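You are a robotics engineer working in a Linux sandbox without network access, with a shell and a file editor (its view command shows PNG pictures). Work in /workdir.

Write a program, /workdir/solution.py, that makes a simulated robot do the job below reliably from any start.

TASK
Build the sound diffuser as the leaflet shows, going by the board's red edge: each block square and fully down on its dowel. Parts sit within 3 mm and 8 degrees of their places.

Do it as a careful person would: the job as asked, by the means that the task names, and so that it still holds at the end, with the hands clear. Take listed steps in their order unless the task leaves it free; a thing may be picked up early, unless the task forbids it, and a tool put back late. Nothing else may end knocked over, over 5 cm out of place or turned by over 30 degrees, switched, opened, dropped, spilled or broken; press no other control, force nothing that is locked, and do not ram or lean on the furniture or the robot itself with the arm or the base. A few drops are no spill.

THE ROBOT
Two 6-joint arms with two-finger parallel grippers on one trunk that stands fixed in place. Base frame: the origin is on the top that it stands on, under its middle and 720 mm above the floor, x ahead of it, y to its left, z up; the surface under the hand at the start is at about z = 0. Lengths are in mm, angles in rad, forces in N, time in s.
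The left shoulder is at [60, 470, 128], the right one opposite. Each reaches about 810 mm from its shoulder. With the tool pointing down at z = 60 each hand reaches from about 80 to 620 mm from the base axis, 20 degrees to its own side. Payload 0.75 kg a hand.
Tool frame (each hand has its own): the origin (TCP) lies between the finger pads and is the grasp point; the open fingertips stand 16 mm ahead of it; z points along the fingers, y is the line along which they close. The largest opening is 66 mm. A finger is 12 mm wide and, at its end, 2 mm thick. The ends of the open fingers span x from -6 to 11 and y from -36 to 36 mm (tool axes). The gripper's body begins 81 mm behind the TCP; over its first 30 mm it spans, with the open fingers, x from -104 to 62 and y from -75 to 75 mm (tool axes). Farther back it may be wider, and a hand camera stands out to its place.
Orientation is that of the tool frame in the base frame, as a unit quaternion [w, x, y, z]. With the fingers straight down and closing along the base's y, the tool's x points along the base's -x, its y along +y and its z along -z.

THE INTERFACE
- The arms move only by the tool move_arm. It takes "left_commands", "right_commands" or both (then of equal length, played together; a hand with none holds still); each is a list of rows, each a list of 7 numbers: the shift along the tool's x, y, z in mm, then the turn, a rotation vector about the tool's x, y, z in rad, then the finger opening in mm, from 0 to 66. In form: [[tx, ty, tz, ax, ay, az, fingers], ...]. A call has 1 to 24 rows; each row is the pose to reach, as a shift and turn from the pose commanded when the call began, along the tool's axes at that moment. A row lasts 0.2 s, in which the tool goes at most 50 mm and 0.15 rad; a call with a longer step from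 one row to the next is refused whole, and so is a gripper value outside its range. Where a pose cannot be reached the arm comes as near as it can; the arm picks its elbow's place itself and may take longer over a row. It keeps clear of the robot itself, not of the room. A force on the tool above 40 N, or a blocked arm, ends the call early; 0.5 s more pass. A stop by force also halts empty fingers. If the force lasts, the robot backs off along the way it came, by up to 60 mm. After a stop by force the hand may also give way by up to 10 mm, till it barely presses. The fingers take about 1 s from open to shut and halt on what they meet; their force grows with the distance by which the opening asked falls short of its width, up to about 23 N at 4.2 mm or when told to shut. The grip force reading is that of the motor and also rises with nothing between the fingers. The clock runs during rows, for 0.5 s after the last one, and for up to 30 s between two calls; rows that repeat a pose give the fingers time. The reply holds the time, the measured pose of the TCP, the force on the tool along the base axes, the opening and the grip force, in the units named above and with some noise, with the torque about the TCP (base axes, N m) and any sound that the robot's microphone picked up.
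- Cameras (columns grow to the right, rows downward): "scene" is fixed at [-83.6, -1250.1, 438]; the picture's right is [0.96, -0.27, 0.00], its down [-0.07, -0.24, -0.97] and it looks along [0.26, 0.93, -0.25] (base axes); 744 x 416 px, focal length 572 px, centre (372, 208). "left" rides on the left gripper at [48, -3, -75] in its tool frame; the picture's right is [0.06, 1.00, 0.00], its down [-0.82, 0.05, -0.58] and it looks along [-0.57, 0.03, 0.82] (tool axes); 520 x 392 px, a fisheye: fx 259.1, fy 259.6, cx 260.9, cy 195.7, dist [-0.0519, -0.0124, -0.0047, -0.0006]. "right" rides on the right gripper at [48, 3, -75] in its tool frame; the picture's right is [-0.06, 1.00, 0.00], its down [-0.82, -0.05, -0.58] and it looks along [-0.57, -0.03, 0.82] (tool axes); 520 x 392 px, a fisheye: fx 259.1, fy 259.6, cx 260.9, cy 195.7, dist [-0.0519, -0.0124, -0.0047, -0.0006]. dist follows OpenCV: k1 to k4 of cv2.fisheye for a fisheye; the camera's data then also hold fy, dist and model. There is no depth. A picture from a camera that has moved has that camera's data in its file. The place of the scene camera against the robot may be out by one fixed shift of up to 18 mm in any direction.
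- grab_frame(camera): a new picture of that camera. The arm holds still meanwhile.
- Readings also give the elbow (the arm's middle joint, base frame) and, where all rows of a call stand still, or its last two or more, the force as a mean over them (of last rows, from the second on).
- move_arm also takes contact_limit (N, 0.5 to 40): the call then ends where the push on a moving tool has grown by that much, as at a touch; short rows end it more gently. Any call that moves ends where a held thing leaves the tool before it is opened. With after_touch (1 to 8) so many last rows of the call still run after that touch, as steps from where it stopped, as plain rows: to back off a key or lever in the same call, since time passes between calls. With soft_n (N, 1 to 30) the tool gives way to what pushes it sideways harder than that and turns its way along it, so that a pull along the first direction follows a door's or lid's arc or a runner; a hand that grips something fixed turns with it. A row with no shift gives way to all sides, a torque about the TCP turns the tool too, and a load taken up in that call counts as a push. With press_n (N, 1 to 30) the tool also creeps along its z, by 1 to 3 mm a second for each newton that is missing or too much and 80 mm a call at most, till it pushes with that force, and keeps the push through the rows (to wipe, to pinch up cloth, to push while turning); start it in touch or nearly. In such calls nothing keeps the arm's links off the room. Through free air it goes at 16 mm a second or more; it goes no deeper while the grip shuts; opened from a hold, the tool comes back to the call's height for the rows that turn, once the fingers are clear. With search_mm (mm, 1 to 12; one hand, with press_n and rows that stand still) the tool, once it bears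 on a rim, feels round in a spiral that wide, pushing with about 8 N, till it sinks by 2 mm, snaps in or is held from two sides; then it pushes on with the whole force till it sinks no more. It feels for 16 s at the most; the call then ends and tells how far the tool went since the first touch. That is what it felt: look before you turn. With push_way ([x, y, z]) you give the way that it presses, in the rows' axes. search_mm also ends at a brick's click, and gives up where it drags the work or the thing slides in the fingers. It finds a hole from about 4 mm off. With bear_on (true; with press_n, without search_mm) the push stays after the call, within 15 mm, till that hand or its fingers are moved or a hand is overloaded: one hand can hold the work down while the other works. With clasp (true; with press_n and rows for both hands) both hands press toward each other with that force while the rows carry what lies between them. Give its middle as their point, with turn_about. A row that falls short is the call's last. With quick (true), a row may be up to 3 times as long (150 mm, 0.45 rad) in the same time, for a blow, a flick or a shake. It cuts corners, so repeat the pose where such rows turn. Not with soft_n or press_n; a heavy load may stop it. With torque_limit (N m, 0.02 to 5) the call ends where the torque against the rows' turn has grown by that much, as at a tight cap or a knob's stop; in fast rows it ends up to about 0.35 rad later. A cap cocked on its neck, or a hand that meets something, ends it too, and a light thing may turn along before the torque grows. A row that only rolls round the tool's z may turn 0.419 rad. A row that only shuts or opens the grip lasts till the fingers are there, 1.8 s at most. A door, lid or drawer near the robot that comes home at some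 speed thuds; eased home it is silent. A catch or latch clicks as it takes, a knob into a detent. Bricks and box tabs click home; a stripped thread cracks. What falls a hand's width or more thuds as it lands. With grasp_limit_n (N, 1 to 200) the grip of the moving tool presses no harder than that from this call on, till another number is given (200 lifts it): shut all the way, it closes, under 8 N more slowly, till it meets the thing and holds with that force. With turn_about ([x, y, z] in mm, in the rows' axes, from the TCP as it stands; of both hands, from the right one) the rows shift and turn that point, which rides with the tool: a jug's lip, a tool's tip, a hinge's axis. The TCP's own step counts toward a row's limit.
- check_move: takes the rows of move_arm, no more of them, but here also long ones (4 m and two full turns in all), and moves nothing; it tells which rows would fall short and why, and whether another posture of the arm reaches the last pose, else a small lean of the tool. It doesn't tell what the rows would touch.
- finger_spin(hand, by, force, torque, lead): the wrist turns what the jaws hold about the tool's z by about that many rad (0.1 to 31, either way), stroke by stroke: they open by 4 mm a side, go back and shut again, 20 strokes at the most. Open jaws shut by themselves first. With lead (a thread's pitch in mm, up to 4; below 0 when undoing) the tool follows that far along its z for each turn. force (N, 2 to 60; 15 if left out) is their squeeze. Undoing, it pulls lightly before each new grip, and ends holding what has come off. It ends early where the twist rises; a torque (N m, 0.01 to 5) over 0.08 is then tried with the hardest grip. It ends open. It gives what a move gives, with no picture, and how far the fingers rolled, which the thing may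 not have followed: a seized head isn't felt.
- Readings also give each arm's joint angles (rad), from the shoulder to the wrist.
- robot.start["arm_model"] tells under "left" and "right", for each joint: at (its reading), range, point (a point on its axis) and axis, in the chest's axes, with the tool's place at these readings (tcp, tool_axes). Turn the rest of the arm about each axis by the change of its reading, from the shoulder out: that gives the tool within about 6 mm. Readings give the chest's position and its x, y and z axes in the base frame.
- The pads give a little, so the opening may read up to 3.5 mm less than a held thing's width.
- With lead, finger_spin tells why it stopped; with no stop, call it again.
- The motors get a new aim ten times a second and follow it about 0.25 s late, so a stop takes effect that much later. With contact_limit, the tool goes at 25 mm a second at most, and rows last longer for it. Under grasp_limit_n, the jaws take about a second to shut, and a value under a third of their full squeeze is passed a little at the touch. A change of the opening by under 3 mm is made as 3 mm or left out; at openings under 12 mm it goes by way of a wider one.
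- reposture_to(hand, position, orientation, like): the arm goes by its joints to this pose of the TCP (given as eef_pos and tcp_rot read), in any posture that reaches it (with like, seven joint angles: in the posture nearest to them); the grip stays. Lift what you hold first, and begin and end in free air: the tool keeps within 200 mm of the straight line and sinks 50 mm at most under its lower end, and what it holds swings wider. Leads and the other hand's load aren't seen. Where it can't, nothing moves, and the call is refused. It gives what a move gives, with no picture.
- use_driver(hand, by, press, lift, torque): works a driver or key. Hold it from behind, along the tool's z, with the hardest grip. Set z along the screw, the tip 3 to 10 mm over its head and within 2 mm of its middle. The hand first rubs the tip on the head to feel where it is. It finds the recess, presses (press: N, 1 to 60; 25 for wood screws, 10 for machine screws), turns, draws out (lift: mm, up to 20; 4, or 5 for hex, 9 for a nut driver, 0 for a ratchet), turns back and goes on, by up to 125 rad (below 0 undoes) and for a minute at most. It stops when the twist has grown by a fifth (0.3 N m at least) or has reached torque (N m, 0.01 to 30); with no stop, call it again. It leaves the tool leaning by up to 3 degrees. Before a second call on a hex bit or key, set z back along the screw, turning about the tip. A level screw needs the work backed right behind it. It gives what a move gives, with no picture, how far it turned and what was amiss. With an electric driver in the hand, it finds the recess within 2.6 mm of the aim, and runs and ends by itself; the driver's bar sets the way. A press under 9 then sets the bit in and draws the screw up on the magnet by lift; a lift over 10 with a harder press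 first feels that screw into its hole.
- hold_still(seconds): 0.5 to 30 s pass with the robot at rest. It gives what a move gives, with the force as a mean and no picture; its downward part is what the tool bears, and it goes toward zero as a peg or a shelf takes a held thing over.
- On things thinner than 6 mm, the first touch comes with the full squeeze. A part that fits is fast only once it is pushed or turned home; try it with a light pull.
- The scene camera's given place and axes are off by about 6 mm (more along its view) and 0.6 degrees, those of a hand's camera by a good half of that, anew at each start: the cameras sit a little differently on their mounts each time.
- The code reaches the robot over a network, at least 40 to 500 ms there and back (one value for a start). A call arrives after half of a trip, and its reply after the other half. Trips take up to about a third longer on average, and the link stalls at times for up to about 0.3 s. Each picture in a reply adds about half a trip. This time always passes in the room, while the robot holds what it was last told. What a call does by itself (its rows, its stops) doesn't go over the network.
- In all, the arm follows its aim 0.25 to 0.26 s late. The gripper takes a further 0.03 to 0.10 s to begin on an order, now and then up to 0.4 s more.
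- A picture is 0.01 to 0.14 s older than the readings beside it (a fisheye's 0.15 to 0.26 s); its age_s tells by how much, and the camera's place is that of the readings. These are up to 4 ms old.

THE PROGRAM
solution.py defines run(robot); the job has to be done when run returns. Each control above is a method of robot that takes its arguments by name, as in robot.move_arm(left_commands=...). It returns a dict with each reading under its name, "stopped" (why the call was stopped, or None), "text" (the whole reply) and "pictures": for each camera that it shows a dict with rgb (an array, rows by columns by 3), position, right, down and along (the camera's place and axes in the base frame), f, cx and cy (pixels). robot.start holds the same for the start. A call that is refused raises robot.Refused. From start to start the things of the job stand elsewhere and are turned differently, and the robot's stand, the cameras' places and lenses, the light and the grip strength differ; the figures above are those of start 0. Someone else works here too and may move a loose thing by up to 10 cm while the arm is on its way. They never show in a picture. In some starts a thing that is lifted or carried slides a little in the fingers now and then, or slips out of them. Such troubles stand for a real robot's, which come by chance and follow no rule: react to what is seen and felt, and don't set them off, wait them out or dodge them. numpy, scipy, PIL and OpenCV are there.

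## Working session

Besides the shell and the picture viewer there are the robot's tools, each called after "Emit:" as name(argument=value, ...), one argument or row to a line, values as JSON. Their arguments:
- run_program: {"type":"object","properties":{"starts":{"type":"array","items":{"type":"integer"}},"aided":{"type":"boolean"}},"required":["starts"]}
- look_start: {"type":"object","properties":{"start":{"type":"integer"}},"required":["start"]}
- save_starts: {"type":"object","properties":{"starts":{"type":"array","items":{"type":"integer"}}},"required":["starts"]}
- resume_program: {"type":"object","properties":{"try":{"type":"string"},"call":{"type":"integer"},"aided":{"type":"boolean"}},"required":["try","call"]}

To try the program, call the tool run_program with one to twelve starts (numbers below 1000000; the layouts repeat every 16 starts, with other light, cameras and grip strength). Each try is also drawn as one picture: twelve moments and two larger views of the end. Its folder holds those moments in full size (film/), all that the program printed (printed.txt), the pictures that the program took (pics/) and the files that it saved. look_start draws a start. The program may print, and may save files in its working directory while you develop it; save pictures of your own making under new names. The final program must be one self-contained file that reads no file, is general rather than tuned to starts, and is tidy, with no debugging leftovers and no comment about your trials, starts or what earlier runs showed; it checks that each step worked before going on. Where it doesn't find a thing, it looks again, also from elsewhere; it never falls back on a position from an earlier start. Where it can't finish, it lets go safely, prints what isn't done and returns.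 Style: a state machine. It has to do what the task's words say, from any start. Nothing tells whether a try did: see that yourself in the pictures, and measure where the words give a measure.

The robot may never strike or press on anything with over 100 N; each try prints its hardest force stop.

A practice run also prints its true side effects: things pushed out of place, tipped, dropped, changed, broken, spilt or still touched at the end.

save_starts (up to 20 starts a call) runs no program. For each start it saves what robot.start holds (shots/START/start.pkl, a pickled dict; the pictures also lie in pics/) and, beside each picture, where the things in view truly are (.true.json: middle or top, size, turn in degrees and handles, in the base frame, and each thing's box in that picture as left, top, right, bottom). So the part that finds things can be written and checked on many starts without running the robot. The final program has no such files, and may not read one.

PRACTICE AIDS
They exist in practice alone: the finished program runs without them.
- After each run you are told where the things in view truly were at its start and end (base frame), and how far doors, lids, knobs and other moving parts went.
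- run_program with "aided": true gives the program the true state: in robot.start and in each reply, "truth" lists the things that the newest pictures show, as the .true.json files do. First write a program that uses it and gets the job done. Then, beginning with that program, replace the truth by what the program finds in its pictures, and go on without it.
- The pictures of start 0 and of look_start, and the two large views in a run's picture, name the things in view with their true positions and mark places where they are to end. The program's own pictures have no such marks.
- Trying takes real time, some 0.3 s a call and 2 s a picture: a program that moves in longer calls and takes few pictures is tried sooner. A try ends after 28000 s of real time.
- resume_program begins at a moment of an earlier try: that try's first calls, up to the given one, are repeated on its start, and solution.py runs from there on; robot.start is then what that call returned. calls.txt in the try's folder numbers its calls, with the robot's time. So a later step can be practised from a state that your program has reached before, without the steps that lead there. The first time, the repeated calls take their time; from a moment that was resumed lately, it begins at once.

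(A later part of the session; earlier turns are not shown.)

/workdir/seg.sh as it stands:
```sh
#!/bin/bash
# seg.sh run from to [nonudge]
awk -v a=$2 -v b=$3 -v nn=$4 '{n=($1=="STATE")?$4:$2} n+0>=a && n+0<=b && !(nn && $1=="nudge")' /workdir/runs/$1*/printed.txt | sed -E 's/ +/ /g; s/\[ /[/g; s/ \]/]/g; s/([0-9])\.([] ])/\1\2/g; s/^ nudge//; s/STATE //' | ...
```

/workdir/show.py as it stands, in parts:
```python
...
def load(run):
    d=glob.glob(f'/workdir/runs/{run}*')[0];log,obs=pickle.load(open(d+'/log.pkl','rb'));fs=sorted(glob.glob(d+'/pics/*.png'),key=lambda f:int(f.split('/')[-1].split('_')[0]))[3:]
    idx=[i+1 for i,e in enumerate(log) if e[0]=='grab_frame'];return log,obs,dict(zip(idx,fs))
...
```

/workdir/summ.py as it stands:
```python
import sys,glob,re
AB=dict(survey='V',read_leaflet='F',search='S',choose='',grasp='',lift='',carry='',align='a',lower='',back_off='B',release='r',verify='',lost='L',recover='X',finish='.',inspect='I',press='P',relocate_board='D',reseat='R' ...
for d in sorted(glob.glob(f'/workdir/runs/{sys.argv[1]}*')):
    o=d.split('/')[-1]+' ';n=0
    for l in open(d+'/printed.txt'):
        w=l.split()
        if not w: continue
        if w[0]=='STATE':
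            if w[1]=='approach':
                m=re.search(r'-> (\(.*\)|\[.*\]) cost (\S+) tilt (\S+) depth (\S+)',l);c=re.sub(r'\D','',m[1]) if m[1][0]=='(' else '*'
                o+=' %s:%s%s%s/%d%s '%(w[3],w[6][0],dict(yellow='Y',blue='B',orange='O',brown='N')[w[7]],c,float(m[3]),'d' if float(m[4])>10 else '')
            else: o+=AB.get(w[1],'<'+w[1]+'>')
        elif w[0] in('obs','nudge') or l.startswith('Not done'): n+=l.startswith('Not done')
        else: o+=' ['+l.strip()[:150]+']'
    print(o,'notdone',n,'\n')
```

```bash
cd /workdir && python summ.py 016; cp -r src src_v2
```

```text
016_start18 VF 73:rY24/0 ar 91:lY10/0 ar 110:rY32/0 ar 131:lY13/20 S 138:lY13/20 aar 166:rB34/0d aar 191:rB04/-12d aar 216:rB12/0d aar 239:lB00/-12d aar 261:lB30/-12d ar 282:rO14/0d aaar 310:lO01/10d aaaBar 349:lO20/10d aaar 377:lO22/20 aaar 408:lO*/0d ar 424:rO33/10d aaBaaar 466:rN02/0d aaaar 500:rN23/0 aaaar 533:rN31/20d aaaar 572:lN11/-12 aaaaarIW [END t 1053.0 calls 622 placed 18 cpu 61] [SEAT [0.5 0.3 0.2 1.5]] notdone 0 

016_start19 VF 62:lY10/-12 ar 81:rY24/0 ar 101:rY13/0 aar 125:lY32/-12 ar 146:rB04/-12d aar 172:lB30/0d ar 191:lB00/0d aaBar 221:rB12/10d aBaar 251:rB34/10d aar 275:lO20/0d aaar 308:rO14/-12d aaar 336:lO01/10d aaar 366:lO22/-12d aaar 395:lO*/-12d ar 414:rO33/10d aaaar 450:rN02/10d aaaar 481:lN31/10d aaaar 515:rN23/-12 aaaar 551:rN11/20 aaaaarIW [END t 884.0 calls 602 placed 18 cpu 48] [SEAT [0.7 0.2 0.2 1.6]] notdone 0 

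016_start20 VF 62:lY13/0 ar 81:lY10/-12 ar 101:rY24/0 aar 125:lY32/0 ar 143:lB30/0d ar 161:rB04/-12d aar 184:lB00/0d aaBar 214:lB12/0d aar 238:rB34/10d aar 262:lO20/0d aaar 290:lO01/0d aaar 317:rO14/10d aaar 347:lO22/-12d aaar 377:lO33/20 aaaar 410:lN11/0d aaaar 442:rN02/20d aaaaar 481:rN23/20 aaaar 513:rN*/0d ar 530:lN31/10d aaaarIW [END t 854.3 calls 571 placed 18 cpu 48] [SEAT [0.5 0.3 0.2 1.9]] notdone 0 
```

View /workdir/runs/016_start18/film.png

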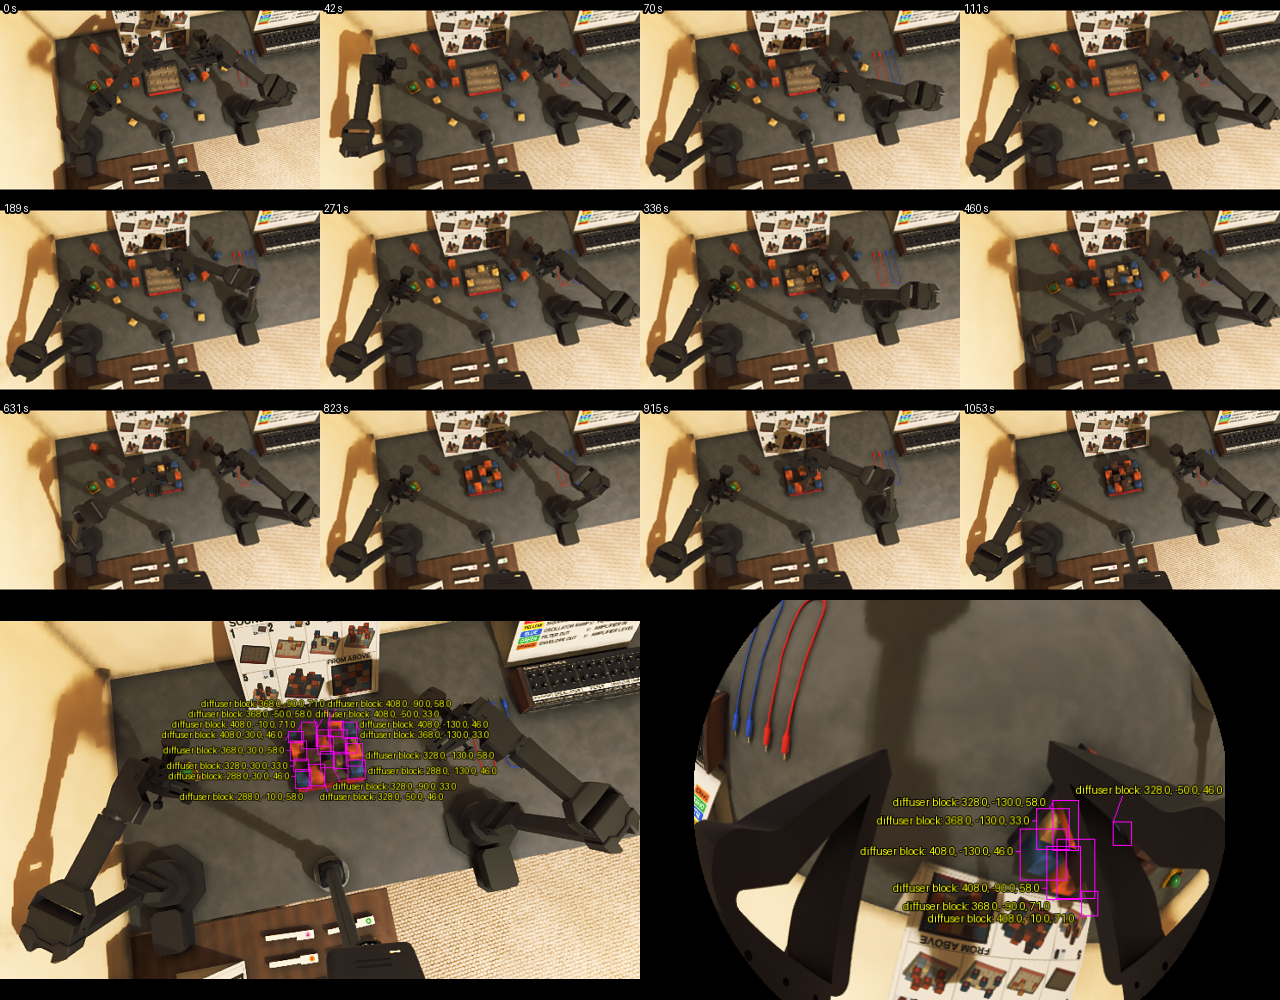

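Emit:
run_program(
  starts=[21,23,24,25,26,27,28,29],
)

```text
start 21: the program ran to its end; ended at 229 s after 128 calls; force stops 0; side effects: none; picture: runs/017_start21/film.png
truly, at the start (base frame, mm): diffuser block middle [128.0, 280.0, 15.0], turned 110.0 degrees; diffuser block middle [101.0, -136.0, 15.0], turned -51.0 degrees; diffuser block middle [245.0, -249.0, 15.0], turned 138.0 degrees; diffuser block middle [104.0, 130.0, 15.0], turned 100.0 degrees; diffuser block middle [330.0, -248.0, 28.0], turned -84.0 degrees; diffuser block middle [338.0, 207.0, 28.0], turned -134.0 degrees; diffuser block middle [165.0, -40.0, 28.0], turned 135.0 degrees; diffuser block middle [178.0, -123.0, 28.0], turned 156.0 degrees; diffuser block middle [216.0, -445.0, 28.0], turned -31.0 degrees; diffuser block middle [304.0, 109.0, 40.0], turned -73.0 degrees; diffuser block middle [311.0, 327.0, 40.0], turned -9.0 degrees; diffuser block middle [495.0, 297.0, 40.0], turned -76.0 degrees; diffuser block middle [301.0, -339.0, 40.0], turned -122.0 degrees; diffuser block middle [368.0, 113.0, 40.0], turned -91.0 degrees; diffuser block middle [443.0, -361.0, 53.0], turned 1.0 degrees; diffuser block middle [402.0, -306.0, 53.0], turned -90.0 degrees
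truly, at the end (base frame, mm): diffuser block middle [128.0, 280.0, 15.0], turned 110.0 degrees; diffuser block middle [328.0, -90.0, 33.0], turned 0.0 degrees; diffuser block middle [368.0, -130.0, 33.0], turned -179.0 degrees; diffuser block middle [104.0, 130.0, 15.0], turned 100.0 degrees; diffuser block middle [330.0, -248.0, 28.0], turned -84.0 degrees; diffuser block middle [338.0, 207.0, 28.0], turned -134.0 degrees; diffuser block middle [165.0, -40.0, 28.0], turned 135.0 degrees; diffuser block middle [178.0, -123.0, 28.0], turned 156.0 degrees; diffuser block middle [216.0, -445.0, 28.0], turned -31.0 degrees; diffuser block middle [304.0, 109.0, 40.0], turned -73.0 degrees; diffuser block middle [311.0, 327.0, 40.0], turned -9.0 degrees; diffuser block middle [495.0, 297.0, 40.0], turned -76.0 degrees; diffuser block middle [301.0, -339.0, 40.0], turned -122.0 degrees; diffuser block middle [368.0, 113.0, 40.0], turned -91.0 degrees; diffuser block middle [443.0, -361.0, 53.0], turned 1.0 degrees; diffuser block middle [402.0, -306.0, 53.0], turned -90.0 degrees

start 23: the program ran to its end; ended at 1003 s after 617 calls; force stops 0; side effects: none; picture: runs/017_start23/film.png
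truly, at the start (base frame, mm): diffuser block middle [293.0, 342.0, 15.0], turned -174.0 degrees; diffuser block middle [169.0, -176.0, 15.0], turned -72.0 degrees; diffuser block middle [245.0, -226.0, 15.0], turned 66.0 degrees; diffuser block middle [139.0, 281.0, 15.0], turned 149.0 degrees; diffuser block middle [267.0, -102.0, 28.0], turned -1.0 degrees; diffuser block middle [384.0, 331.0, 28.0], turned -80.0 degrees; diffuser block middle [216.0, 180.0, 28.0], turned -84.0 degrees; diffuser block middle [154.0, -36.0, 28.0], turned -36.0 degrees; diffuser block middle [377.0, -352.0, 28.0], turned -137.0 degrees; diffuser block middle [250.0, 249.0, 40.0], turned -119.0 degrees; diffuser block middle [313.0, 402.0, 40.0], turned 170.0 degrees; diffuser block middle [483.0, 391.0, 40.0], turned 171.0 degrees; diffuser block middle [321.0, -194.0, 40.0], turned 104.0 degrees; diffuser block middle [407.0, 217.0, 40.0], turned 61.0 degrees; diffuser block middle [509.0, -214.0, 53.0], turned -116.0 degrees; diffuser block middle [441.0, -242.0, 53.0], turned 68.0 degrees
truly, at the end (base frame, mm): diffuser block middle [328.0, 130.0, 33.0], turned -180.0 degrees; diffuser block middle [328.0, 10.0, 33.0], turned -90.0 degrees; diffuser block middle [368.0, -30.0, 33.0], turned 91.0 degrees; diffuser block middle [408.0, 50.0, 33.0], turned -179.0 degrees; diffuser block middle [288.0, -30.0, 46.0], turned -89.0 degrees; diffuser block middle [328.0, 50.0, 46.0], turned -180.0 degrees; diffuser block middle [287.0, 130.0, 46.0], turned 0.0 degrees; diffuser block middle [407.0, 131.0, 46.0], turned 1.0 degrees; diffuser block middle [408.0, -30.0, 46.0], turned 89.0 degrees; diffuser block middle [368.0, 50.0, 58.0], turned 91.0 degrees; diffuser block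 middle [368.0, 130.0, 58.0], turned -179.0 degrees; diffuser block middle [408.0, 11.0, 58.0], turned -180.0 degrees; diffuser block middle [328.0, -30.0, 58.0], turned -90.0 degrees; diffuser block middle [288.0, 90.0, 58.0], turned 0.0 degrees; diffuser block middle [368.0, 10.0, 71.0], turned -89.0 degrees; diffuser block middle [288.0, 50.0, 71.0], turned -179.0 degrees

start 24: the program ran to its end; ended at 269 s after 128 calls; force stops 0; side effects: none; picture: runs/017_start24/film.png
truly, at the start (base frame, mm): diffuser block middle [267.0, 401.0, 15.0], turned 144.0 degrees; diffuser block middle [168.0, -307.0, 15.0], turned -92.0 degrees; diffuser block middle [179.0, -405.0, 15.0], turned -106.0 degrees; diffuser block middle [178.0, 234.0, 15.0], turned 115.0 degrees; diffuser block middle [312.0, -213.0, 28.0], turned -112.0 degrees; diffuser block middle [322.0, 218.0, 28.0], turned -126.0 degrees; diffuser block middle [173.0, 19.0, 28.0], turned 24.0 degrees; diffuser block middle [231.0, -237.0, 28.0], turned -67.0 degrees; diffuser block middle [354.0, -481.0, 28.0], turned 4.0 degrees; diffuser block middle [294.0, 128.0, 40.0], turned -147.0 degrees; diffuser block middle [315.0, 313.0, 40.0], turned -4.0 degrees; diffuser block middle [515.0, 318.0, 40.0], turned 172.0 degrees; diffuser block middle [310.0, -339.0, 40.0], turned 55.0 degrees; diffuser block middle [384.0, 139.0, 40.0], turned -107.0 degrees; diffuser block middle [396.0, -368.0, 53.0], turned 96.0 degrees; diffuser block middle [484.0, -235.0, 53.0], turned 129.0 degrees
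truly, at the end (base frame, mm): diffuser block middle [328.0, 30.0, 33.0], turned 89.0 degrees; diffuser block middle [408.0, -50.0, 33.0], turned 180.0 degrees; diffuser block middle [179.0, -405.0, 15.0], turned -106.0 degrees; diffuser block middle [178.0, 234.0, 15.0], turned 115.0 degrees; diffuser block middle [312.0, -213.0, 28.0], turned -112.0 degrees; diffuser block middle [322.0, 218.0, 28.0], turned -126.0 degrees; diffuser block middle [173.0, 19.0, 28.0], turned 24.0 degrees; diffuser block middle [231.0, -237.0, 28.0], turned -67.0 degrees; diffuser block middle [354.0, -481.0, 28.0], turned 4.0 degrees; diffuser block middle [294.0, 128.0, 40.0], turned -147.0 degrees; diffuser block middle [315.0, 313.0, 40.0], turned -4.0 degrees; diffuser block middle [515.0, 318.0, 40.0], turned 172.0 degrees; diffuser block middle [310.0, -339.0, 40.0], turned 55.0 degrees; diffuser block middle [384.0, 139.0, 40.0], turned -107.0 degrees; diffuser block middle [396.0, -368.0, 53.0], turned 96.0 degrees; diffuser block middle [484.0, -235.0, 53.0], turned 129.0 degrees

start 25: the program ran to its end; ended at 962 s after 631 calls; force stops 0; side effects: none; picture: runs/017_start25/film.png
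truly, at the start (base frame, mm): diffuser block middle [114.0, 280.0, 15.0], turned 55.0 degrees; diffuser block middle [273.0, -320.0, 15.0], turned -55.0 degrees; diffuser block middle [177.0, -265.0, 15.0], turned -133.0 degrees; diffuser block middle [43.0, 118.0, 15.0], turned -158.0 degrees; diffuser block middle [296.0, -166.0, 28.0], turned -63.0 degrees; diffuser block middle [255.0, 243.0, 28.0], turned -178.0 degrees; diffuser block middle [130.0, 105.0, 28.0], turned 76.0 degrees; diffuser block middle [163.0, -74.0, 28.0], turned -95.0 degrees; diffuser block middle [446.0, -377.0, 28.0], turned 150.0 degrees; diffuser block middle [299.0, 171.0, 40.0], turned -112.0 degrees; diffuser block middle [275.0, 382.0, 40.0], turned 178.0 degrees; diffuser block middle [362.0, 359.0, 40.0], turned 104.0 degrees; diffuser block middle [406.0, -241.0, 40.0], turned 35.0 degrees; diffuser block middle [455.0, 186.0, 40.0], turned -68.0 degrees; diffuser block middle [576.0, -360.0, 53.0], turned 19.0 degrees; diffuser block middle [533.0, -289.0, 53.0], turned -100.0 degrees
truly, at the end (base frame, mm): diffuser block middle [328.0, -40.0, 33.0], turned 0.0 degrees; diffuser block middle [368.0, -80.0, 33.0], turned -90.0 degrees; diffuser block middle [328.0, 80.0, 33.0], turned 179.0 degrees; diffuser block middle [288.0, -80.0, 46.0], turned -89.0 degrees; diffuser block middle [408.0, 80.0, 46.0], turned 179.0 degrees; diffuser block middle [288.0, 80.0, 46.0], turned -180.0 degrees; diffuser block middle [328.0, 0.0, 46.0], turned -90.0 degrees; diffuser block middle [408.0, -80.0, 46.0], turned -180.0 degrees; diffuser block middle [368.0, 80.0, 58.0], turned -91.0 degrees; diffuser block middle [368.0, 0.0, 58.0], turned -1.0 degrees; diffuser block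 middle [288.0, 40.0, 58.0], turned 90.0 degrees; diffuser block middle [328.0, -80.0, 58.0], turned 1.0 degrees; diffuser block middle [408.0, -40.0, 58.0], turned -90.0 degrees; diffuser block middle [328.0, 40.0, 71.0], turned 91.0 degrees; diffuser block middle [288.0, 0.0, 71.0], turned -1.0 degrees; diffuser block middle [408.0, 40.0, 71.0], turned 179.0 degrees

start 26: the program ran to its end; ended at 638 s after 416 calls; force stops 0; side effects: none; picture: runs/017_start26/film.png
truly, at the start (base frame, mm): diffuser block middle [123.0, 259.0, 15.0], turned 100.0 degrees; diffuser block middle [135.0, -193.0, 15.0], turned 98.0 degrees; diffuser block middle [295.0, -276.0, 15.0], turned 43.0 degrees; diffuser block middle [279.0, 254.0, 15.0], turned -119.0 degrees; diffuser block middle [328.0, -177.0, 28.0], turned -127.0 degrees; diffuser block middle [348.0, 244.0, 28.0], turned -80.0 degrees; diffuser block middle [186.0, 83.0, 28.0], turned 33.0 degrees; diffuser block middle [122.0, -87.0, 28.0], turned 104.0 degrees; diffuser block middle [287.0, -424.0, 28.0], turned 87.0 degrees; diffuser block middle [380.0, 181.0, 40.0], turned -100.0 degrees; diffuser block middle [267.0, 355.0, 40.0], turned -107.0 degrees; diffuser block middle [388.0, 328.0, 40.0], turned -8.0 degrees; diffuser block middle [421.0, -212.0, 40.0], turned -64.0 degrees; diffuser block middle [475.0, 161.0, 40.0], turned -90.0 degrees; diffuser block middle [494.0, -342.0, 53.0], turned -117.0 degrees; diffuser block middle [386.0, -294.0, 53.0], turned -84.0 degrees
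truly, at the end (base frame, mm): diffuser block middle [408.0, 1.0, 33.0], turned 0.0 degrees; diffuser block middle [368.0, -80.0, 33.0], turned 96.0 degrees; diffuser block middle [328.0, -39.0, 33.0], turned 7.0 degrees; diffuser block middle [328.0, 80.0, 33.0], turned 179.0 degrees; diffuser block middle [328.0, 0.0, 46.0], turned -89.0 degrees; diffuser block middle [408.0, 80.0, 46.0], turned -91.0 degrees; diffuser block middle [288.0, 80.0, 46.0], turned 90.0 degrees; diffuser block middle [408.0, -79.0, 46.0], turned 0.0 degrees; diffuser block middle [288.0, -80.0, 46.0], turned 89.0 degrees; diffuser block middle [380.0, 181.0, 40.0], turned -100.0 degrees; diffuser block middle [368.0, 80.0, 58.0], turned -90.0 degrees; diffuser block middle [288.0, 40.0, 58.0], turned -90.0 degrees; diffuser block middle [345.0, -167.0, 19.0], turned -64.0 degrees; diffuser block middle [475.0, 161.0, 40.0], turned -90.0 degrees; diffuser block middle [494.0, -342.0, 53.0], turned -117.0 degrees; diffuser block middle [386.0, -294.0, 53.0], turned -84.0 degrees

start 27: the program ran to its end; ended at 1097 s after 619 calls; force stops 0; side effects: none; picture: runs/017_start27/film.png
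truly, at the start (base frame, mm): diffuser block middle [182.0, 254.0, 15.0], turned 35.0 degrees; diffuser block middle [191.0, -111.0, 15.0], turned -125.0 degrees; diffuser block middle [167.0, -329.0, 15.0], turned -93.0 degrees; diffuser block middle [211.0, 347.0, 15.0], turned -57.0 degrees; diffuser block middle [188.0, -44.0, 28.0], turned -118.0 degrees; diffuser block middle [352.0, 291.0, 28.0], turned -116.0 degrees; diffuser block middle [156.0, 167.0, 28.0], turned -94.0 degrees; diffuser block middle [95.0, -16.0, 28.0], turned 148.0 degrees; diffuser block middle [354.0, -316.0, 28.0], turned -70.0 degrees; diffuser block middle [331.0, 207.0, 40.0], turned -74.0 degrees; diffuser block middle [354.0, 383.0, 40.0], turned -72.0 degrees; diffuser block middle [531.0, 405.0, 40.0], turned 96.0 degrees; diffuser block middle [387.0, -186.0, 40.0], turned 174.0 degrees; diffuser block middle [413.0, 219.0, 40.0], turned 13.0 degrees; diffuser block middle [438.0, -324.0, 53.0], turned -21.0 degrees; diffuser block middle [493.0, -155.0, 53.0], turned -53.0 degrees
truly, at the end (base frame, mm): diffuser block middle [328.0, 10.0, 33.0], turned -90.0 degrees; diffuser block middle [368.0, -30.0, 33.0], turned 0.0 degrees; diffuser block middle [328.0, 130.0, 33.0], turned -90.0 degrees; diffuser block middle [288.0, -30.0, 46.0], turned 180.0 degrees; diffuser block middle [328.0, 50.0, 46.0], turned -90.0 degrees; diffuser block middle [288.0, 130.0, 46.0], turned 179.0 degrees; diffuser block middle [408.0, -30.0, 46.0], turned -90.0 degrees; diffuser block middle [288.0, 90.0, 58.0], turned -90.0 degrees; diffuser block middle [368.0, 50.0, 58.0], turned 88.0 degrees; diffuser block middle [408.0, 10.0, 58.0], turned 179.0 degrees; diffuser block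 middle [328.0, -30.0, 58.0], turned -90.0 degrees; diffuser block middle [368.0, 130.0, 58.0], turned 0.0 degrees; diffuser block middle [408.0, 90.0, 71.0], turned 89.0 degrees; diffuser block middle [368.0, 10.0, 71.0], turned 0.0 degrees; diffuser block middle [328.0, 90.0, 71.0], turned -90.0 degrees; diffuser block middle [288.0, 50.0, 71.0], turned -91.0 degrees

start 28: the program ran to its end; ended at 856 s after 584 calls; force stops 0; side effects: none; picture: runs/017_start28/film.png
truly, at the start (base frame, mm): diffuser block middle [185.0, 340.0, 15.0], turned -129.0 degrees; diffuser block middle [77.0, -151.0, 15.0], turned -2.0 degrees; diffuser block middle [196.0, -261.0, 15.0], turned 107.0 degrees; diffuser block middle [206.0, 260.0, 15.0], turned 64.0 degrees; diffuser block middle [204.0, -169.0, 28.0], turned -84.0 degrees; diffuser block middle [343.0, 235.0, 28.0], turned 3.0 degrees; diffuser block middle [199.0, 151.0, 28.0], turned 128.0 degrees; diffuser block middle [176.0, 17.0, 28.0], turned 24.0 degrees; diffuser block middle [351.0, -273.0, 28.0], turned -80.0 degrees; diffuser block middle [287.0, 159.0, 40.0], turned -83.0 degrees; diffuser block middle [308.0, 344.0, 40.0], turned -12.0 degrees; diffuser block middle [425.0, 299.0, 40.0], turned -156.0 degrees; diffuser block middle [414.0, -244.0, 40.0], turned -72.0 degrees; diffuser block middle [442.0, 184.0, 40.0], turned 47.0 degrees; diffuser block middle [602.0, -241.0, 53.0], turned -123.0 degrees; diffuser block middle [490.0, -194.0, 53.0], turned -106.0 degrees
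truly, at the end (base frame, mm): diffuser block middle [328.0, 80.0, 33.0], turned 180.0 degrees; diffuser block middle [328.0, -40.0, 33.0], turned 0.0 degrees; diffuser block middle [368.0, -80.0, 33.0], turned -180.0 degrees; diffuser block middle [408.0, 0.0, 33.0], turned 89.0 degrees; diffuser block middle [288.0, -80.0, 46.0], turned -180.0 degrees; diffuser block middle [288.0, 80.0, 46.0], turned 0.0 degrees; diffuser block middle [328.0, 0.0, 46.0], turned 90.0 degrees; diffuser block middle [408.0, 80.0, 46.0], turned 0.0 degrees; diffuser block middle [408.0, -80.0, 46.0], turned -90.0 degrees; diffuser block middle [368.0, 80.0, 58.0], turned 0.0 degrees; diffuser block middle [368.0, 0.0, 58.0], turned 179.0 degrees; diffuser block middle [408.0, -40.0, 58.0], turned -180.0 degrees; diffuser block middle [328.0, -80.0, 58.0], turned -180.0 degrees; diffuser block middle [288.0, 40.0, 58.0], turned -1.0 degrees; diffuser block middle [328.0, 40.0, 71.0], turned -89.0 degrees; diffuser block middle [288.0, 0.0, 71.0], turned -90.0 degrees

start 29: the program ran to its end; ended at 1133 s after 631 calls; force stops 0; side effects: none; picture: runs/017_start29/film.png
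truly, at the start (base frame, mm): diffuser block middle [163.0, 334.0, 15.0], turned -99.0 degrees; diffuser block middle [249.0, -118.0, 15.0], turned 102.0 degrees; diffuser block middle [245.0, -308.0, 15.0], turned -158.0 degrees; diffuser block middle [281.0, 289.0, 15.0], turned -79.0 degrees; diffuser block middle [335.0, -86.0, 28.0], turned -155.0 degrees; diffuser block middle [304.0, 362.0, 28.0], turned -93.0 degrees; diffuser block middle [162.0, 258.0, 28.0], turned -82.0 degrees; diffuser block middle [201.0, 25.0, 28.0], turned -73.0 degrees; diffuser block middle [444.0, -277.0, 28.0], turned -25.0 degrees; diffuser block middle [199.0, 170.0, 40.0], turned -165.0 degrees; diffuser block middle [336.0, 445.0, 40.0], turned -56.0 degrees; diffuser block middle [418.0, 434.0, 40.0], turned -179.0 degrees; diffuser block middle [344.0, -152.0, 40.0], turned -86.0 degrees; diffuser block middle [356.0, 269.0, 40.0], turned 58.0 degrees; diffuser block middle [584.0, -203.0, 53.0], turned 169.0 degrees; diffuser block middle [533.0, -85.0, 53.0], turned 74.0 degrees
truly, at the end (base frame, mm): diffuser block middle [328.0, 180.0, 33.0], turned -89.0 degrees; diffuser block middle [368.0, 20.0, 33.0], turned -180.0 degrees; diffuser block middle [328.0, 60.0, 33.0], turned 90.0 degrees; diffuser block middle [408.0, 20.0, 46.0], turned -90.0 degrees; diffuser block middle [328.0, 100.0, 46.0], turned -180.0 degrees; diffuser block middle [408.0, 180.0, 46.0], turned 1.0 degrees; diffuser block middle [288.0, 180.0, 46.0], turned -1.0 degrees; diffuser block middle [288.0, 20.0, 46.0], turned -90.0 degrees; diffuser block middle [368.0, 100.0, 58.0], turned -90.0 degrees; diffuser block middle [408.0, 60.0, 58.0], turned 0.0 degrees; diffuser block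 middle [368.0, 180.0, 58.0], turned 179.0 degrees; diffuser block middle [328.0, 20.0, 58.0], turned -88.0 degrees; diffuser block middle [288.0, 140.0, 58.0], turned -91.0 degrees; diffuser block middle [288.0, 100.0, 71.0], turned -90.0 degrees; diffuser block middle [408.0, 140.0, 71.0], turned 180.0 degrees; diffuser block middle [368.0, 60.0, 71.0], turned 90.0 degrees
```

```bash
cd /workdir && python summ.py 017
```

```text
017_start21 VF 62:rY24/-12 ar 79:rY13/0 aar 103:lY10/0  [!! 105 stopped stopped in row 5 (left hand): the arm was blocked (upper arm on something outside); the commanded pose is now the measured one]X 107:lY10/0  [!! 108 stopped stopped in row 4 (left hand): the arm was blocked (upper arm on something outside); the commanded pose is now the measured one]X 110:lY10/0  [!! 111 stopped stopped in row 4 (left hand): the arm was blocked (upper arm on something outside); the commanded pose is now the measured one]X 113:lY10/0  [!! 114 stopped stopped in row 4 (left hand): the arm was blocked (upper arm on something outside); the commanded pose is now the measured one]X 116:lY10/0  [!! 117 stopped stopped in row 4 (left hand): the arm was blocked (upper arm on something outside); the commanded pose is now the measured one]X 119:lY10/0  [!! 120 stopped stopped in row 5 (left hand): the arm was blocked (upper arm on something outside); the commanded pose is now the measured one]X [REFUSED reposture_to it found no way there; nothing moved]X [!! 123 left hand out of reach, approached as far as the arm can row 2 (row 2: joint 5 at its end (1 is at the shoulder); short by 10.0 mm and 0.0 rad)]X [!! 124 left hand out of reach, approached as far as the arm can row 2 (row 2: joint 5 at its end (1 is at the shoulder); short by 9.0 mm and 0.0 rad)]X [!! 125 left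 hand out of reach, approached as far as the arm can row 2 (row 2: joint 5 at its end (1 is at the shoulder); short by 9.0 mm and 0.0 rad)]X [!! 126 left hand out of reach, approached as far as the arm can row 2 (row 2: joint 5 at its end (1 is at the shoulder); short by 9.0 mm and 0.0 rad)]X [Giving up: the arm keeps being stopped.]W [END t 229.2 calls 128 placed 2 cpu 36] [SEAT [0.4 0.3 0.1 0.7]] notdone 16 

017_start23 VF 62:lY10/-12 ar 80:rY24/0 ar 98:rY13/0 aar 119:lY32/0 ar 138:rB04/0d aar 162:lB00/-12d aar 188:lB30/0d aBar 214:lB12/0d aar 237:rB34/-12d aar 261:lO20/0d aaar 291:lO01/0d aaaBar 328:lO22/-12d aaar 356:rO14/0d aaBaar 393:lO33/-12d aaaaBar 435:lN11/0d aaaar 465:rN02/20d aaaaar 505:rN23/20 aaaar 541:rN*/0d ar 559:lN31/10d aaaaBarIW [END t 1002.8 calls 617 placed 18 cpu 62] [SEAT [0.7 0.2 0.2 0.9]] notdone 0 

017_start24 VF 62:lY10/0 ar 82:rY32/0 ar 102:rY24/-12  [!! 103 right hand out of reach, approached as far as the arm can row 22 (row 22: the arm would meet the robot's body; short by 6.0 mm and 0.0 rad)]X 105:rY24/-12  [!! 106 right hand out of reach, approached as far as the arm can row 5 (row 5: the arm would meet the robot's body; short by 5.0 mm and 0.0 rad)]X 108:rY24/-12  [!! 109 right hand out of reach, approached as far as the arm can row 5 (row 5: the arm would meet the robot's body; short by 4.0 mm and 0.0 rad)]X 111:rY24/-12  [!! 112 right hand out of reach, approached as far as the arm can row 5 (row 5: the arm would meet the robot's body; short by 5.0 mm and 0.0 rad)]X 114:rY24/-12  [!! 115 right hand out of reach, approached as far as the arm can row 5 (row 5: the arm would meet the robot's body; short by 4.0 mm and 0.0 rad)]X 117:rY24/-12  [!! 118 right hand out of reach, approached as far as the arm can row 5 (row 5: the arm would meet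 the robot's body; short by 5.0 mm and 0.0 rad)]X 120:rY24/-12  [!! 121 right hand out of reach, approached as far as the arm can row 5 (row 5: the arm would meet the robot's body; short by 5.0 mm and 0.0 rad)]X 123:rY24/-12  [!! 124 right hand out of reach, approached as far as the arm can row 5 (row 5: the arm would meet the robot's body; short by 6.0 mm and 0.0 rad)]X [Giving up: a block cannot be moved.]W [END t 269.1 calls 128 placed 2 cpu 30] [SEAT [0.  0.  0.  1.1]] notdone 16 

017_start25 VF 62:lY10/0 ar 83:rY24/0 S 88:rY24/0 ar 106:rY13/10 aar 130:lY32/-12 ar 149:rB04/-12d aar 174:lB00/0d aar 198:rB12/0d aar 222:rB34/0d aar 245:lB30/0d ar 264:lO20/0d aaBaar 300:rO14/10d aaar 332:lO01/0d aaar 366:lO22/-12d aaar 400:lO*/0d ar 419:rO33/10d aaaBaar 470:rN02/10d aaaar 507:lN31/10d aaaar 545:rN23/10 aaaar 584:rN11/20 aaaaarIW [END t 962.4 calls 631 placed 18 cpu 64] [SEAT [0.6 0.3 0.2 2. ]] notdone 0 

017_start26 VF 62:lY10/0 ar 80:rY24/0 ar 99:rY13/0 aar 120:lY32/-12 ar 139:rB04/-12d aar 162:lB00/0d aar 184:rB34/0d aar 206:rB12/0d aar 229:lB30/10d ar 247:lO20/0d aaar 276:lO01/0d aaar 308:rO14/-12d aaBaBaBaBaBaBaBaBaBaBaBaBaB [Giving up: a block does not go onto its dowel.]W [END t 637.5 calls 416 placed 11 cpu 52] [SEAT [0.4 0.1 0.2 4.4]] notdone 7 

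017_start27 VF 62:lY10/-12 aBaBar 98:rY13/0 ar 117:lY32/0 ar 136:rY24/-12 aar 165:rB04/0d aar 190:lB12/0d aar 212:lB30/0d ar 230:lB00/-12d aar 251:rB34/10d aar 276:lO20/0d aaar 303:lO01/0d aaar 329:lO22/-12d aaar 358:rO14/0d aaar 394:lO33/-12d aaaar 431:lN11/0d aaaaBar 474:rN02/20d aaBaaaar 525:rN23/20 aaaar 559:rN*/0d ar 575:lN31/10d aaaarIW [END t 1096.6 calls 619 placed 18 cpu 67] [SEAT [0.6 0.2 0.2 1.7]] notdone 0 

017_start28 VF 62:rY13/0 ar 78:rY24/-12 aar 101:lY10/0 S 106:lY10/0 ar 124:lY32/10 ar 144:rB04/-12d aar 168:lB30/0d ar 186:lB12/0d aar 207:rB34/0d aar 229:lB00/-12 aar 251:lO20/0d aaar 278:lO01/0d aaar 306:rO14/10d aaBaBaBaar 353:lO22/-12d aaar 381:lO*/0d ar 399:rO33/10d aaaar 432:rN02/10d aaaar 463:lN31/-12d aaaar 501:rN23/10 aaaar 535:rN11/20 aaaaarIW [END t 855.8 calls 584 placed 18 cpu 60] [SEAT [0.7 0.2 0.2 1.5]] notdone 0 

017_start29 VF 63:lY10/-12 ar 80:lY32/10 ar 98:rY24/10 ar 120:rY13/-12 aar 146:lB00/0d aar 169:lB30/0d ar 188:rB04/0d aar 211:lB12/0d aBaBaar 250:lB34/20d aar 273:lO20/0d aaar 298:lO22/0d aaar 325:lO01/0d aaar 353:rO14/10d aaBaar 386:lO33/-12d aaaar 426:lN23/0 aaaar 462:rN02/28d aBaBaaaar 517:rN*/0d ar 534:lN11/0d aaaaar 571:rN*/20d ar 590:lN31/10d aaaarIW [END t 1132.6 calls 631 placed 18 cpu 59] [SEAT [0.6 0.3 0.2 1.7]] notdone 0 
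```

```bash
cd /workdir && ./seg.sh 017_start26 308 350 | cut -c1-150; cat > t32.py <<'E'
import pickle,sys,glob
for a in sys.argv[1:]:
    r,*ns=a.split(':');log=pickle.load(open(glob.glob(f'runs/{r}*')[0]+'/log.pkl','rb'))[0]
    for n in ns:
        k,x=log[int(n)-1][1:];h='left' if 'left_commands' in k else 'right';print(r,n,[x[h+s] for s in('_eef_pos','_joint angles','_elbow','_contact_force')])
E
python t32.py 017_start21:104:105:108:120 017_start24:103:106; cat body.py | head -30
```

```text
 obs 308 all 0.93 board 0.93 block 0.98/65 seating [0.3 -0.5 0.3 -0.2] bd [344.6 -1.5 0.2]
choose call 308 t 497.9 
approach call 308 t 497.9 right orange at [419.2 -213.8 0] -> (1, 4) cost 1.2 tilt -12 depth 15
 obs 311 all 0.91 board 0.86 block 0.97/61 at [419.6 -213.1 0] bd [344.7 -1.3 0.3]
 obs 313 all 0.90 board 0.84 block 0.98/81 at [419.3 -213.1 0] bd [344.6 -1.4 0.3]
grasp call 313 t 506.8 
lift call 315 t 510.7 
 obs 317 all 0.91 board 0.82 block 0.98/63 inhand [-0.4 0.1 -0.5 -0 0.2 -0.1] err [94.1 -132 11.3 -0.7 -0.1 -153.8] bd [344.6 -1.4 0.3]
carry call 317 t 512.5 
align call 319 t 521.7 
 obs 320 all 0.84 board 0.85 block 0.82/64 inhand [-0.5 0.1 -0.4 -0.1 0.2 -0] err [2.4 1.6 72.3 0.3 -0.2 0.1] bd [344.6 -1.4 0.3]
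 321 s 77.8 was [0.9 1.6 12.3] now [0.2 0.8 -0.7 0.2 -0.2 0.2] dq [1 4 37 -2 -40 5] bias [1 1 0 -3 -2 -2] F [1 -0 3]
lower call 321 t 523.3 
 322 z 68.8 was [0.2 0.8 8.3] now [0.1 0.9 1.9 -0.3 0 0.3] dq [1 12 2 -1 -6 1] bias [1 -2 1 -4 -5 -2] F [-2 -4 -0]
 323 z 62.3 was [1.6 -0.6 8.4] now [-0.7 -2 -1.9 -0.3 0.1 0.2] dq [3 -1 36 -2 -34 11] bias [1 -3 5 -4 -6 -2] F [3 4 1]
 324 z 55.8 was [-0.7 -2 4.6] now [-0.3 0.5 1.6 -0.1 0.1 0.1] dq [1 9 -3 1 -7 4] bias [1 -3 3 -3 -4 -2] F [-0 -1 1]
align call 324 t 527.1 
 obs 325 all 0.82 board 0.82 block 0.83/63 inhand [-0.6 0.1 -0.3 -0 0.4 0] err [0 2.7 39.7 0 -0.1 0] bd [344.6 -1.5 0.3]
 326 s 52.8 was [0 1.2 4.7] now [-1 -0.2 -1 -0 -0.1 0.3] dq [0 -1 21 -1 -20 1] bias [2 -4 5 -4 -6 -1] F [2 2 2]
 327 s 52.8 was [-1 -0.2 -1] now [-1.1 -0.7 -1 -0.4 0.1 0.2] dq [-0 5 -8 1 10 -2] bias [3 -5 9 -4 -7 -1] F [-4 -6 -2]
 328 s 52.8 was [-1.1 -0.7 -1] now [0.5 0.1 -0.4 -0.3 0.1 -0] dq [-2 5 -9 0 5 1] bias [2 -4 7 -4 -7 -0] F [-4 -7 -2]
lower call 328 t 530.5 
 329 z 43.8 was [0.5 0.1 8.6] now [0.7 0.7 3 -0 -0.3 0.4] dq [1 -0 20 -3 -28 -0] bias [3 -4 2 -5 -3 -0] F [1 4 7]
 330 z 43.8 was [0.7 0.7 3] now [1.1 0.9 2.9 0.3 -0.4 0.4] dq [-1 -4 7 1 -9 -1] bias [2 -6 0 -4 -2 -1] F [0 2 9]
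back_off call 330 t 532.9 
 331 s 59.8 was [1.1 0.9 -13.1] now [-0.1 -1.1 -1.8 -0.5 0.2 -0.3] dq [1 -1 -39 3 59 2] bias [1 -6 6 -3 -6 -1] F [-3 -7 -3]
align call 331 t 534.7 
 obs 332 all 0.84 board 0.83 block 0.84/63 inhand [-0.7 0.2 -0.2 -0 0.2 0.1] err [-0.2 0.8 40.3 -0.6 0.4 -0.4] bd [344.5 -1.7 0.4]
 333 s 52.8 was [-0.2 -0.7 5.3] now [-0.3 -0.3 0.6 -0.2 0.3 -0.2] dq [0 -1 18 0 -24 0] bias [0 -7 5 -3 -5 -1] F [4 4 2]
lower call 333 t 536.2 
 334 z 43.8 was [-0.3 -0.3 9.6] now [0 0.5 2.9 0.3 -0 -0.1] dq [-0 -1 26 -2 -36 5] bias [0 -8 1 -2 -1 -2] F [2 2 10]
 335 z 43.8 was [0 0.5 2.9] now [0.6 0.9 2.8 0.5 -0.3 -0.1] dq [1 -1 3 -3 -5 2] bias [1 -8 -3 -3 2 -3] F [0 0 11]
back_off call 335 t 538.6 
 336 s 59.8 was [0.6 0.9 -13.2] now [-0.6 -0.5 -4.3 -0.5 0.4 -0.5] dq [1 5 -40 3 56 -2] bias [1 -6 3 -3 -2 2] F [-4 -5 -2]
 337 s 59.8 was [-0.6 -0.5 -4.3] now [-0.7 -0.9 -2.6 -0.7 0.5 -0.3] dq [-1 -0 -6 1 8 -6] bias [1 -6 8 -2 -6 2] F [-3 -5 -3]
align call 337 t 541.3 
 obs 338 all 0.83 board 0.82 block 0.86/63 inhand [-0.7 0.2 -0.2 -0 0 0.1] err [-0.7 1.2 39.6 -0.6 0.6 -0.4] bd [344.4 -1.7 0.4]
 339 s 52.8 was [-0.7 -0.3 4.6] now [-0 0.1 1.2 -0.2 0.4 -0.3] dq [-1 -2 15 -0 -21 1] bias [1 -7 6 -2 -6 3] F [2 4 1]
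lower call 339 t 542.8 
 340 z 43.8 was [-0 0.1 10.2] now [-0.2 0.2 2.9 0.2 0.2 -0] dq [-0 -1 28 -1 -36 1] bias [1 -7 2 -2 -1 0] F [2 3 9]
 341 z 43.8 was [-0.2 0.2 2.9] now [0.8 1.3 2.7 0.6 -0.1 -0.1] dq [0 -2 4 -3 -11 4] bias [1 -8 -1 -3 -0 -1] F [1 1 12]
back_off call 341 t 545.4 
 342 s 59.8 was [0.8 1.3 -13.3] now [-0.3 -0.6 -2.7 -0.4 0.4 -0.7] dq [1 1 -40 2 60 0] bias [1 -8 5 -2 -4 0] F [-4 -8 -2]
align call 342 t 547.1 
 obs 343 all 0.81 board 0.80 block 0.86/63 inhand [-0.7 0.2 -0.1 -0.1 -0 0.2] err [-0.6 1.3 39.3 -0.4 0.5 -0.7] bd [344.4 -1.7 0.4]
 344 s 52.8 was [-0.6 -0.2 4.3] now [-0.6 -0.4 -0.9 -0.2 0.4 -0.4] dq [0 0 18 -2 -21 -0] bias [2 -7 6 -3 -5 3] F [2 4 1]
lower call 344 t 548.6 
 345 z 43.8 was [-0.6 -0.4 8.1] now [0.3 0.2 2.5 0.4 0.2 -0.1] dq [-3 -3 24 2 -34 -3] bias [1 -9 3 -2 -2 2] F [1 3 10]
 346 z 43.8 was [0.3 0.2 2.5] now [0.7 0.7 2.4 0.5 -0 -0.2] dq [2 0 0 -4 -2 5] bias [2 -8 -1 -3 2 1] F [0 -0 10]
back_off call 346 t 551.0 
 347 s 59.8 was [0.7 0.7 -13.6] now [-0.3 -1.2 -3.6 -0.5 0.5 -0.9] dq [1 2 -39 2 58 2] bias [1 -7 5 -3 -3 3] F [-5 -7 -2]
 348 s 59.8 was [-0.3 -1.2 -3.6] now [-0.2 -0.4 -1.7 -0.4 0.5 -0.9] dq [0 -0 -6 1 5 -1] bias [1 -7 8 -3 -6 4] F [-4 -7 -3]
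align call 348 t 553.8 
 obs 349 all 0.83 board 0.82 block 0.86/63 inhand [-0.7 0.2 -0.1 -0.1 -0.1 0.2] err [0.1 1.4 40.7 -0.3 0.6 -0.9] bd [344.5 -1.7 0.4]
 350 s 52.8 was [0.1 -0.1 5.7] now [0.1 0.9 1.7 0.1 0.4 -0.7] dq [0 -1 15 1 -23 -0] bias [0 -8 6 -3 -5 4] F [2 2 1]
017_start21 104 [[259.0, -323.8, 233.0], [0.592, -0.394, 0.0, 1.951, 0.054, 1.55, 0.119], [9.8, -504.0, 428.0], [2.6, 2.6, 2.9]]
017_start21 105 [[230.5, 321.4, 198.8], [0.719, -0.438, 0.0, 2.098, -0.002, 1.478, 0.045], [5.1, 517.9, 425.0], [-0.3, 2.2, -2.1]]
017_start21 108 [[225.0, 324.3, 233.9], [0.723, -0.438, 0.0, 1.981, 0.0, 1.632, 0.033], [5.0, 518.0, 425.0], [-0.6, 2.0, -3.0]]
017_start21 120 [[185.7, 319.9, 344.6], [0.869, -0.405, 0.0, 1.578, 0.003, 2.056, 0.014], [19.0, 518.0, 426.8], [-1.4, 2.3, -2.9]]
017_start24 103 [[177.2, -407.4, 101.0], [0.33, -0.567, 0.0, 2.536, 0.11, 1.347, 0.55], [-44.9, -505.9, 413.1], [0.3, 1.9, 1.8]]
017_start24 106 [[176.0, -407.8, 101.5], [0.332, -0.569, 0.0, 2.536, 0.108, 1.354, 0.555], [-46.2, -505.9, 412.9], [-0.3, 0.1, 2.2]]
import pickle
VIEWS=[(300,70,235,70,10),(320,50,205,90,5),(270,40,200,25,0),(320,90,200,-5,35),(330,0,200,0,45),(380,160,175,125,20),(430,270,230,0,0),(490,350,220,10,10),(380,400,230,90,0),(250,320,230,0,0),(140,200,230,90,0),(170,80,215,80,5),(250,130,170,50,20)]
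def run(robot):
    log=[];cmd={}
    def rep(h,T):
        s=1 if h=='left' else -1;S=np.array([60,470*s,128]);q=backward(pose(-S)@T);sg=np.array([-s,1,1,-s,1,-s])
        r=robot.reposture_to(hand=h,position=T[:3,3].tolist(),orientation=Rotation.from_matrix(T[:3,:3]).as_quat()[[3,0,1,2]].tolist(),like=np.insert(q*sg,2,0).tolist());cmd[h]=pose(-S)@T
    def go(h,T):
        s=1 if h=='left' else -1;T=pose([-60,-470*s,-128])@T;A=cmd[h];qa,qb=backward(A),backward(T)
        n=max(np.linalg.norm(T[:3,3]-A[:3,3])/44,sum(np.linalg.norm(rot_vector(forward(qa+(qb-qa)*i/10)[0][:3,:3].T@forward(qa+(qb-qa)*(i+1)/10)[0][:3,:3])) for i in range(10))/.12,1.2)
        t=np.r_[np.linspace(0,1-.8/n,int(np.ceil(n-.8))+1)[1:],1-.3/n,1-.1/n,1]
        P=[pose(A[:3,3]+(T[:3,3]-A[:3,3])*a,forward(qa+(qb-qa)*a)[0][:3,:3]) for a in t]
        for i in range(0,len(P),24):
            D=[inverse(cmd[h])@Y for Y in P[i:i+24]];r=robot.move_arm(**{h+'_commands':[[*d[:3,3].tolist(),*rot_vector(d[:3,:3]).tolist(),66] for d in D]});cmd[h]=P[i:i+24][-1]
        log.append((h,qb,qb-backward(P[-3]),r,robot.grab_frame(camera=h)))
    park={h:tool_pose([260,330*s,230],-30*s*DEG) for h,s in(('left',1),('right',-1))}
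    for h in park: rep(h,park[h])
    for h,s in(('left',1),('right',-1)):
        for x,y,z,a,t in VIEWS: go(h,tool_pose([x,y*s,z],-s*a*DEG,t*DEG))
        go(h,park[h])
    pickle.dump((robot.start,log),open('log.pkl','wb'))
```

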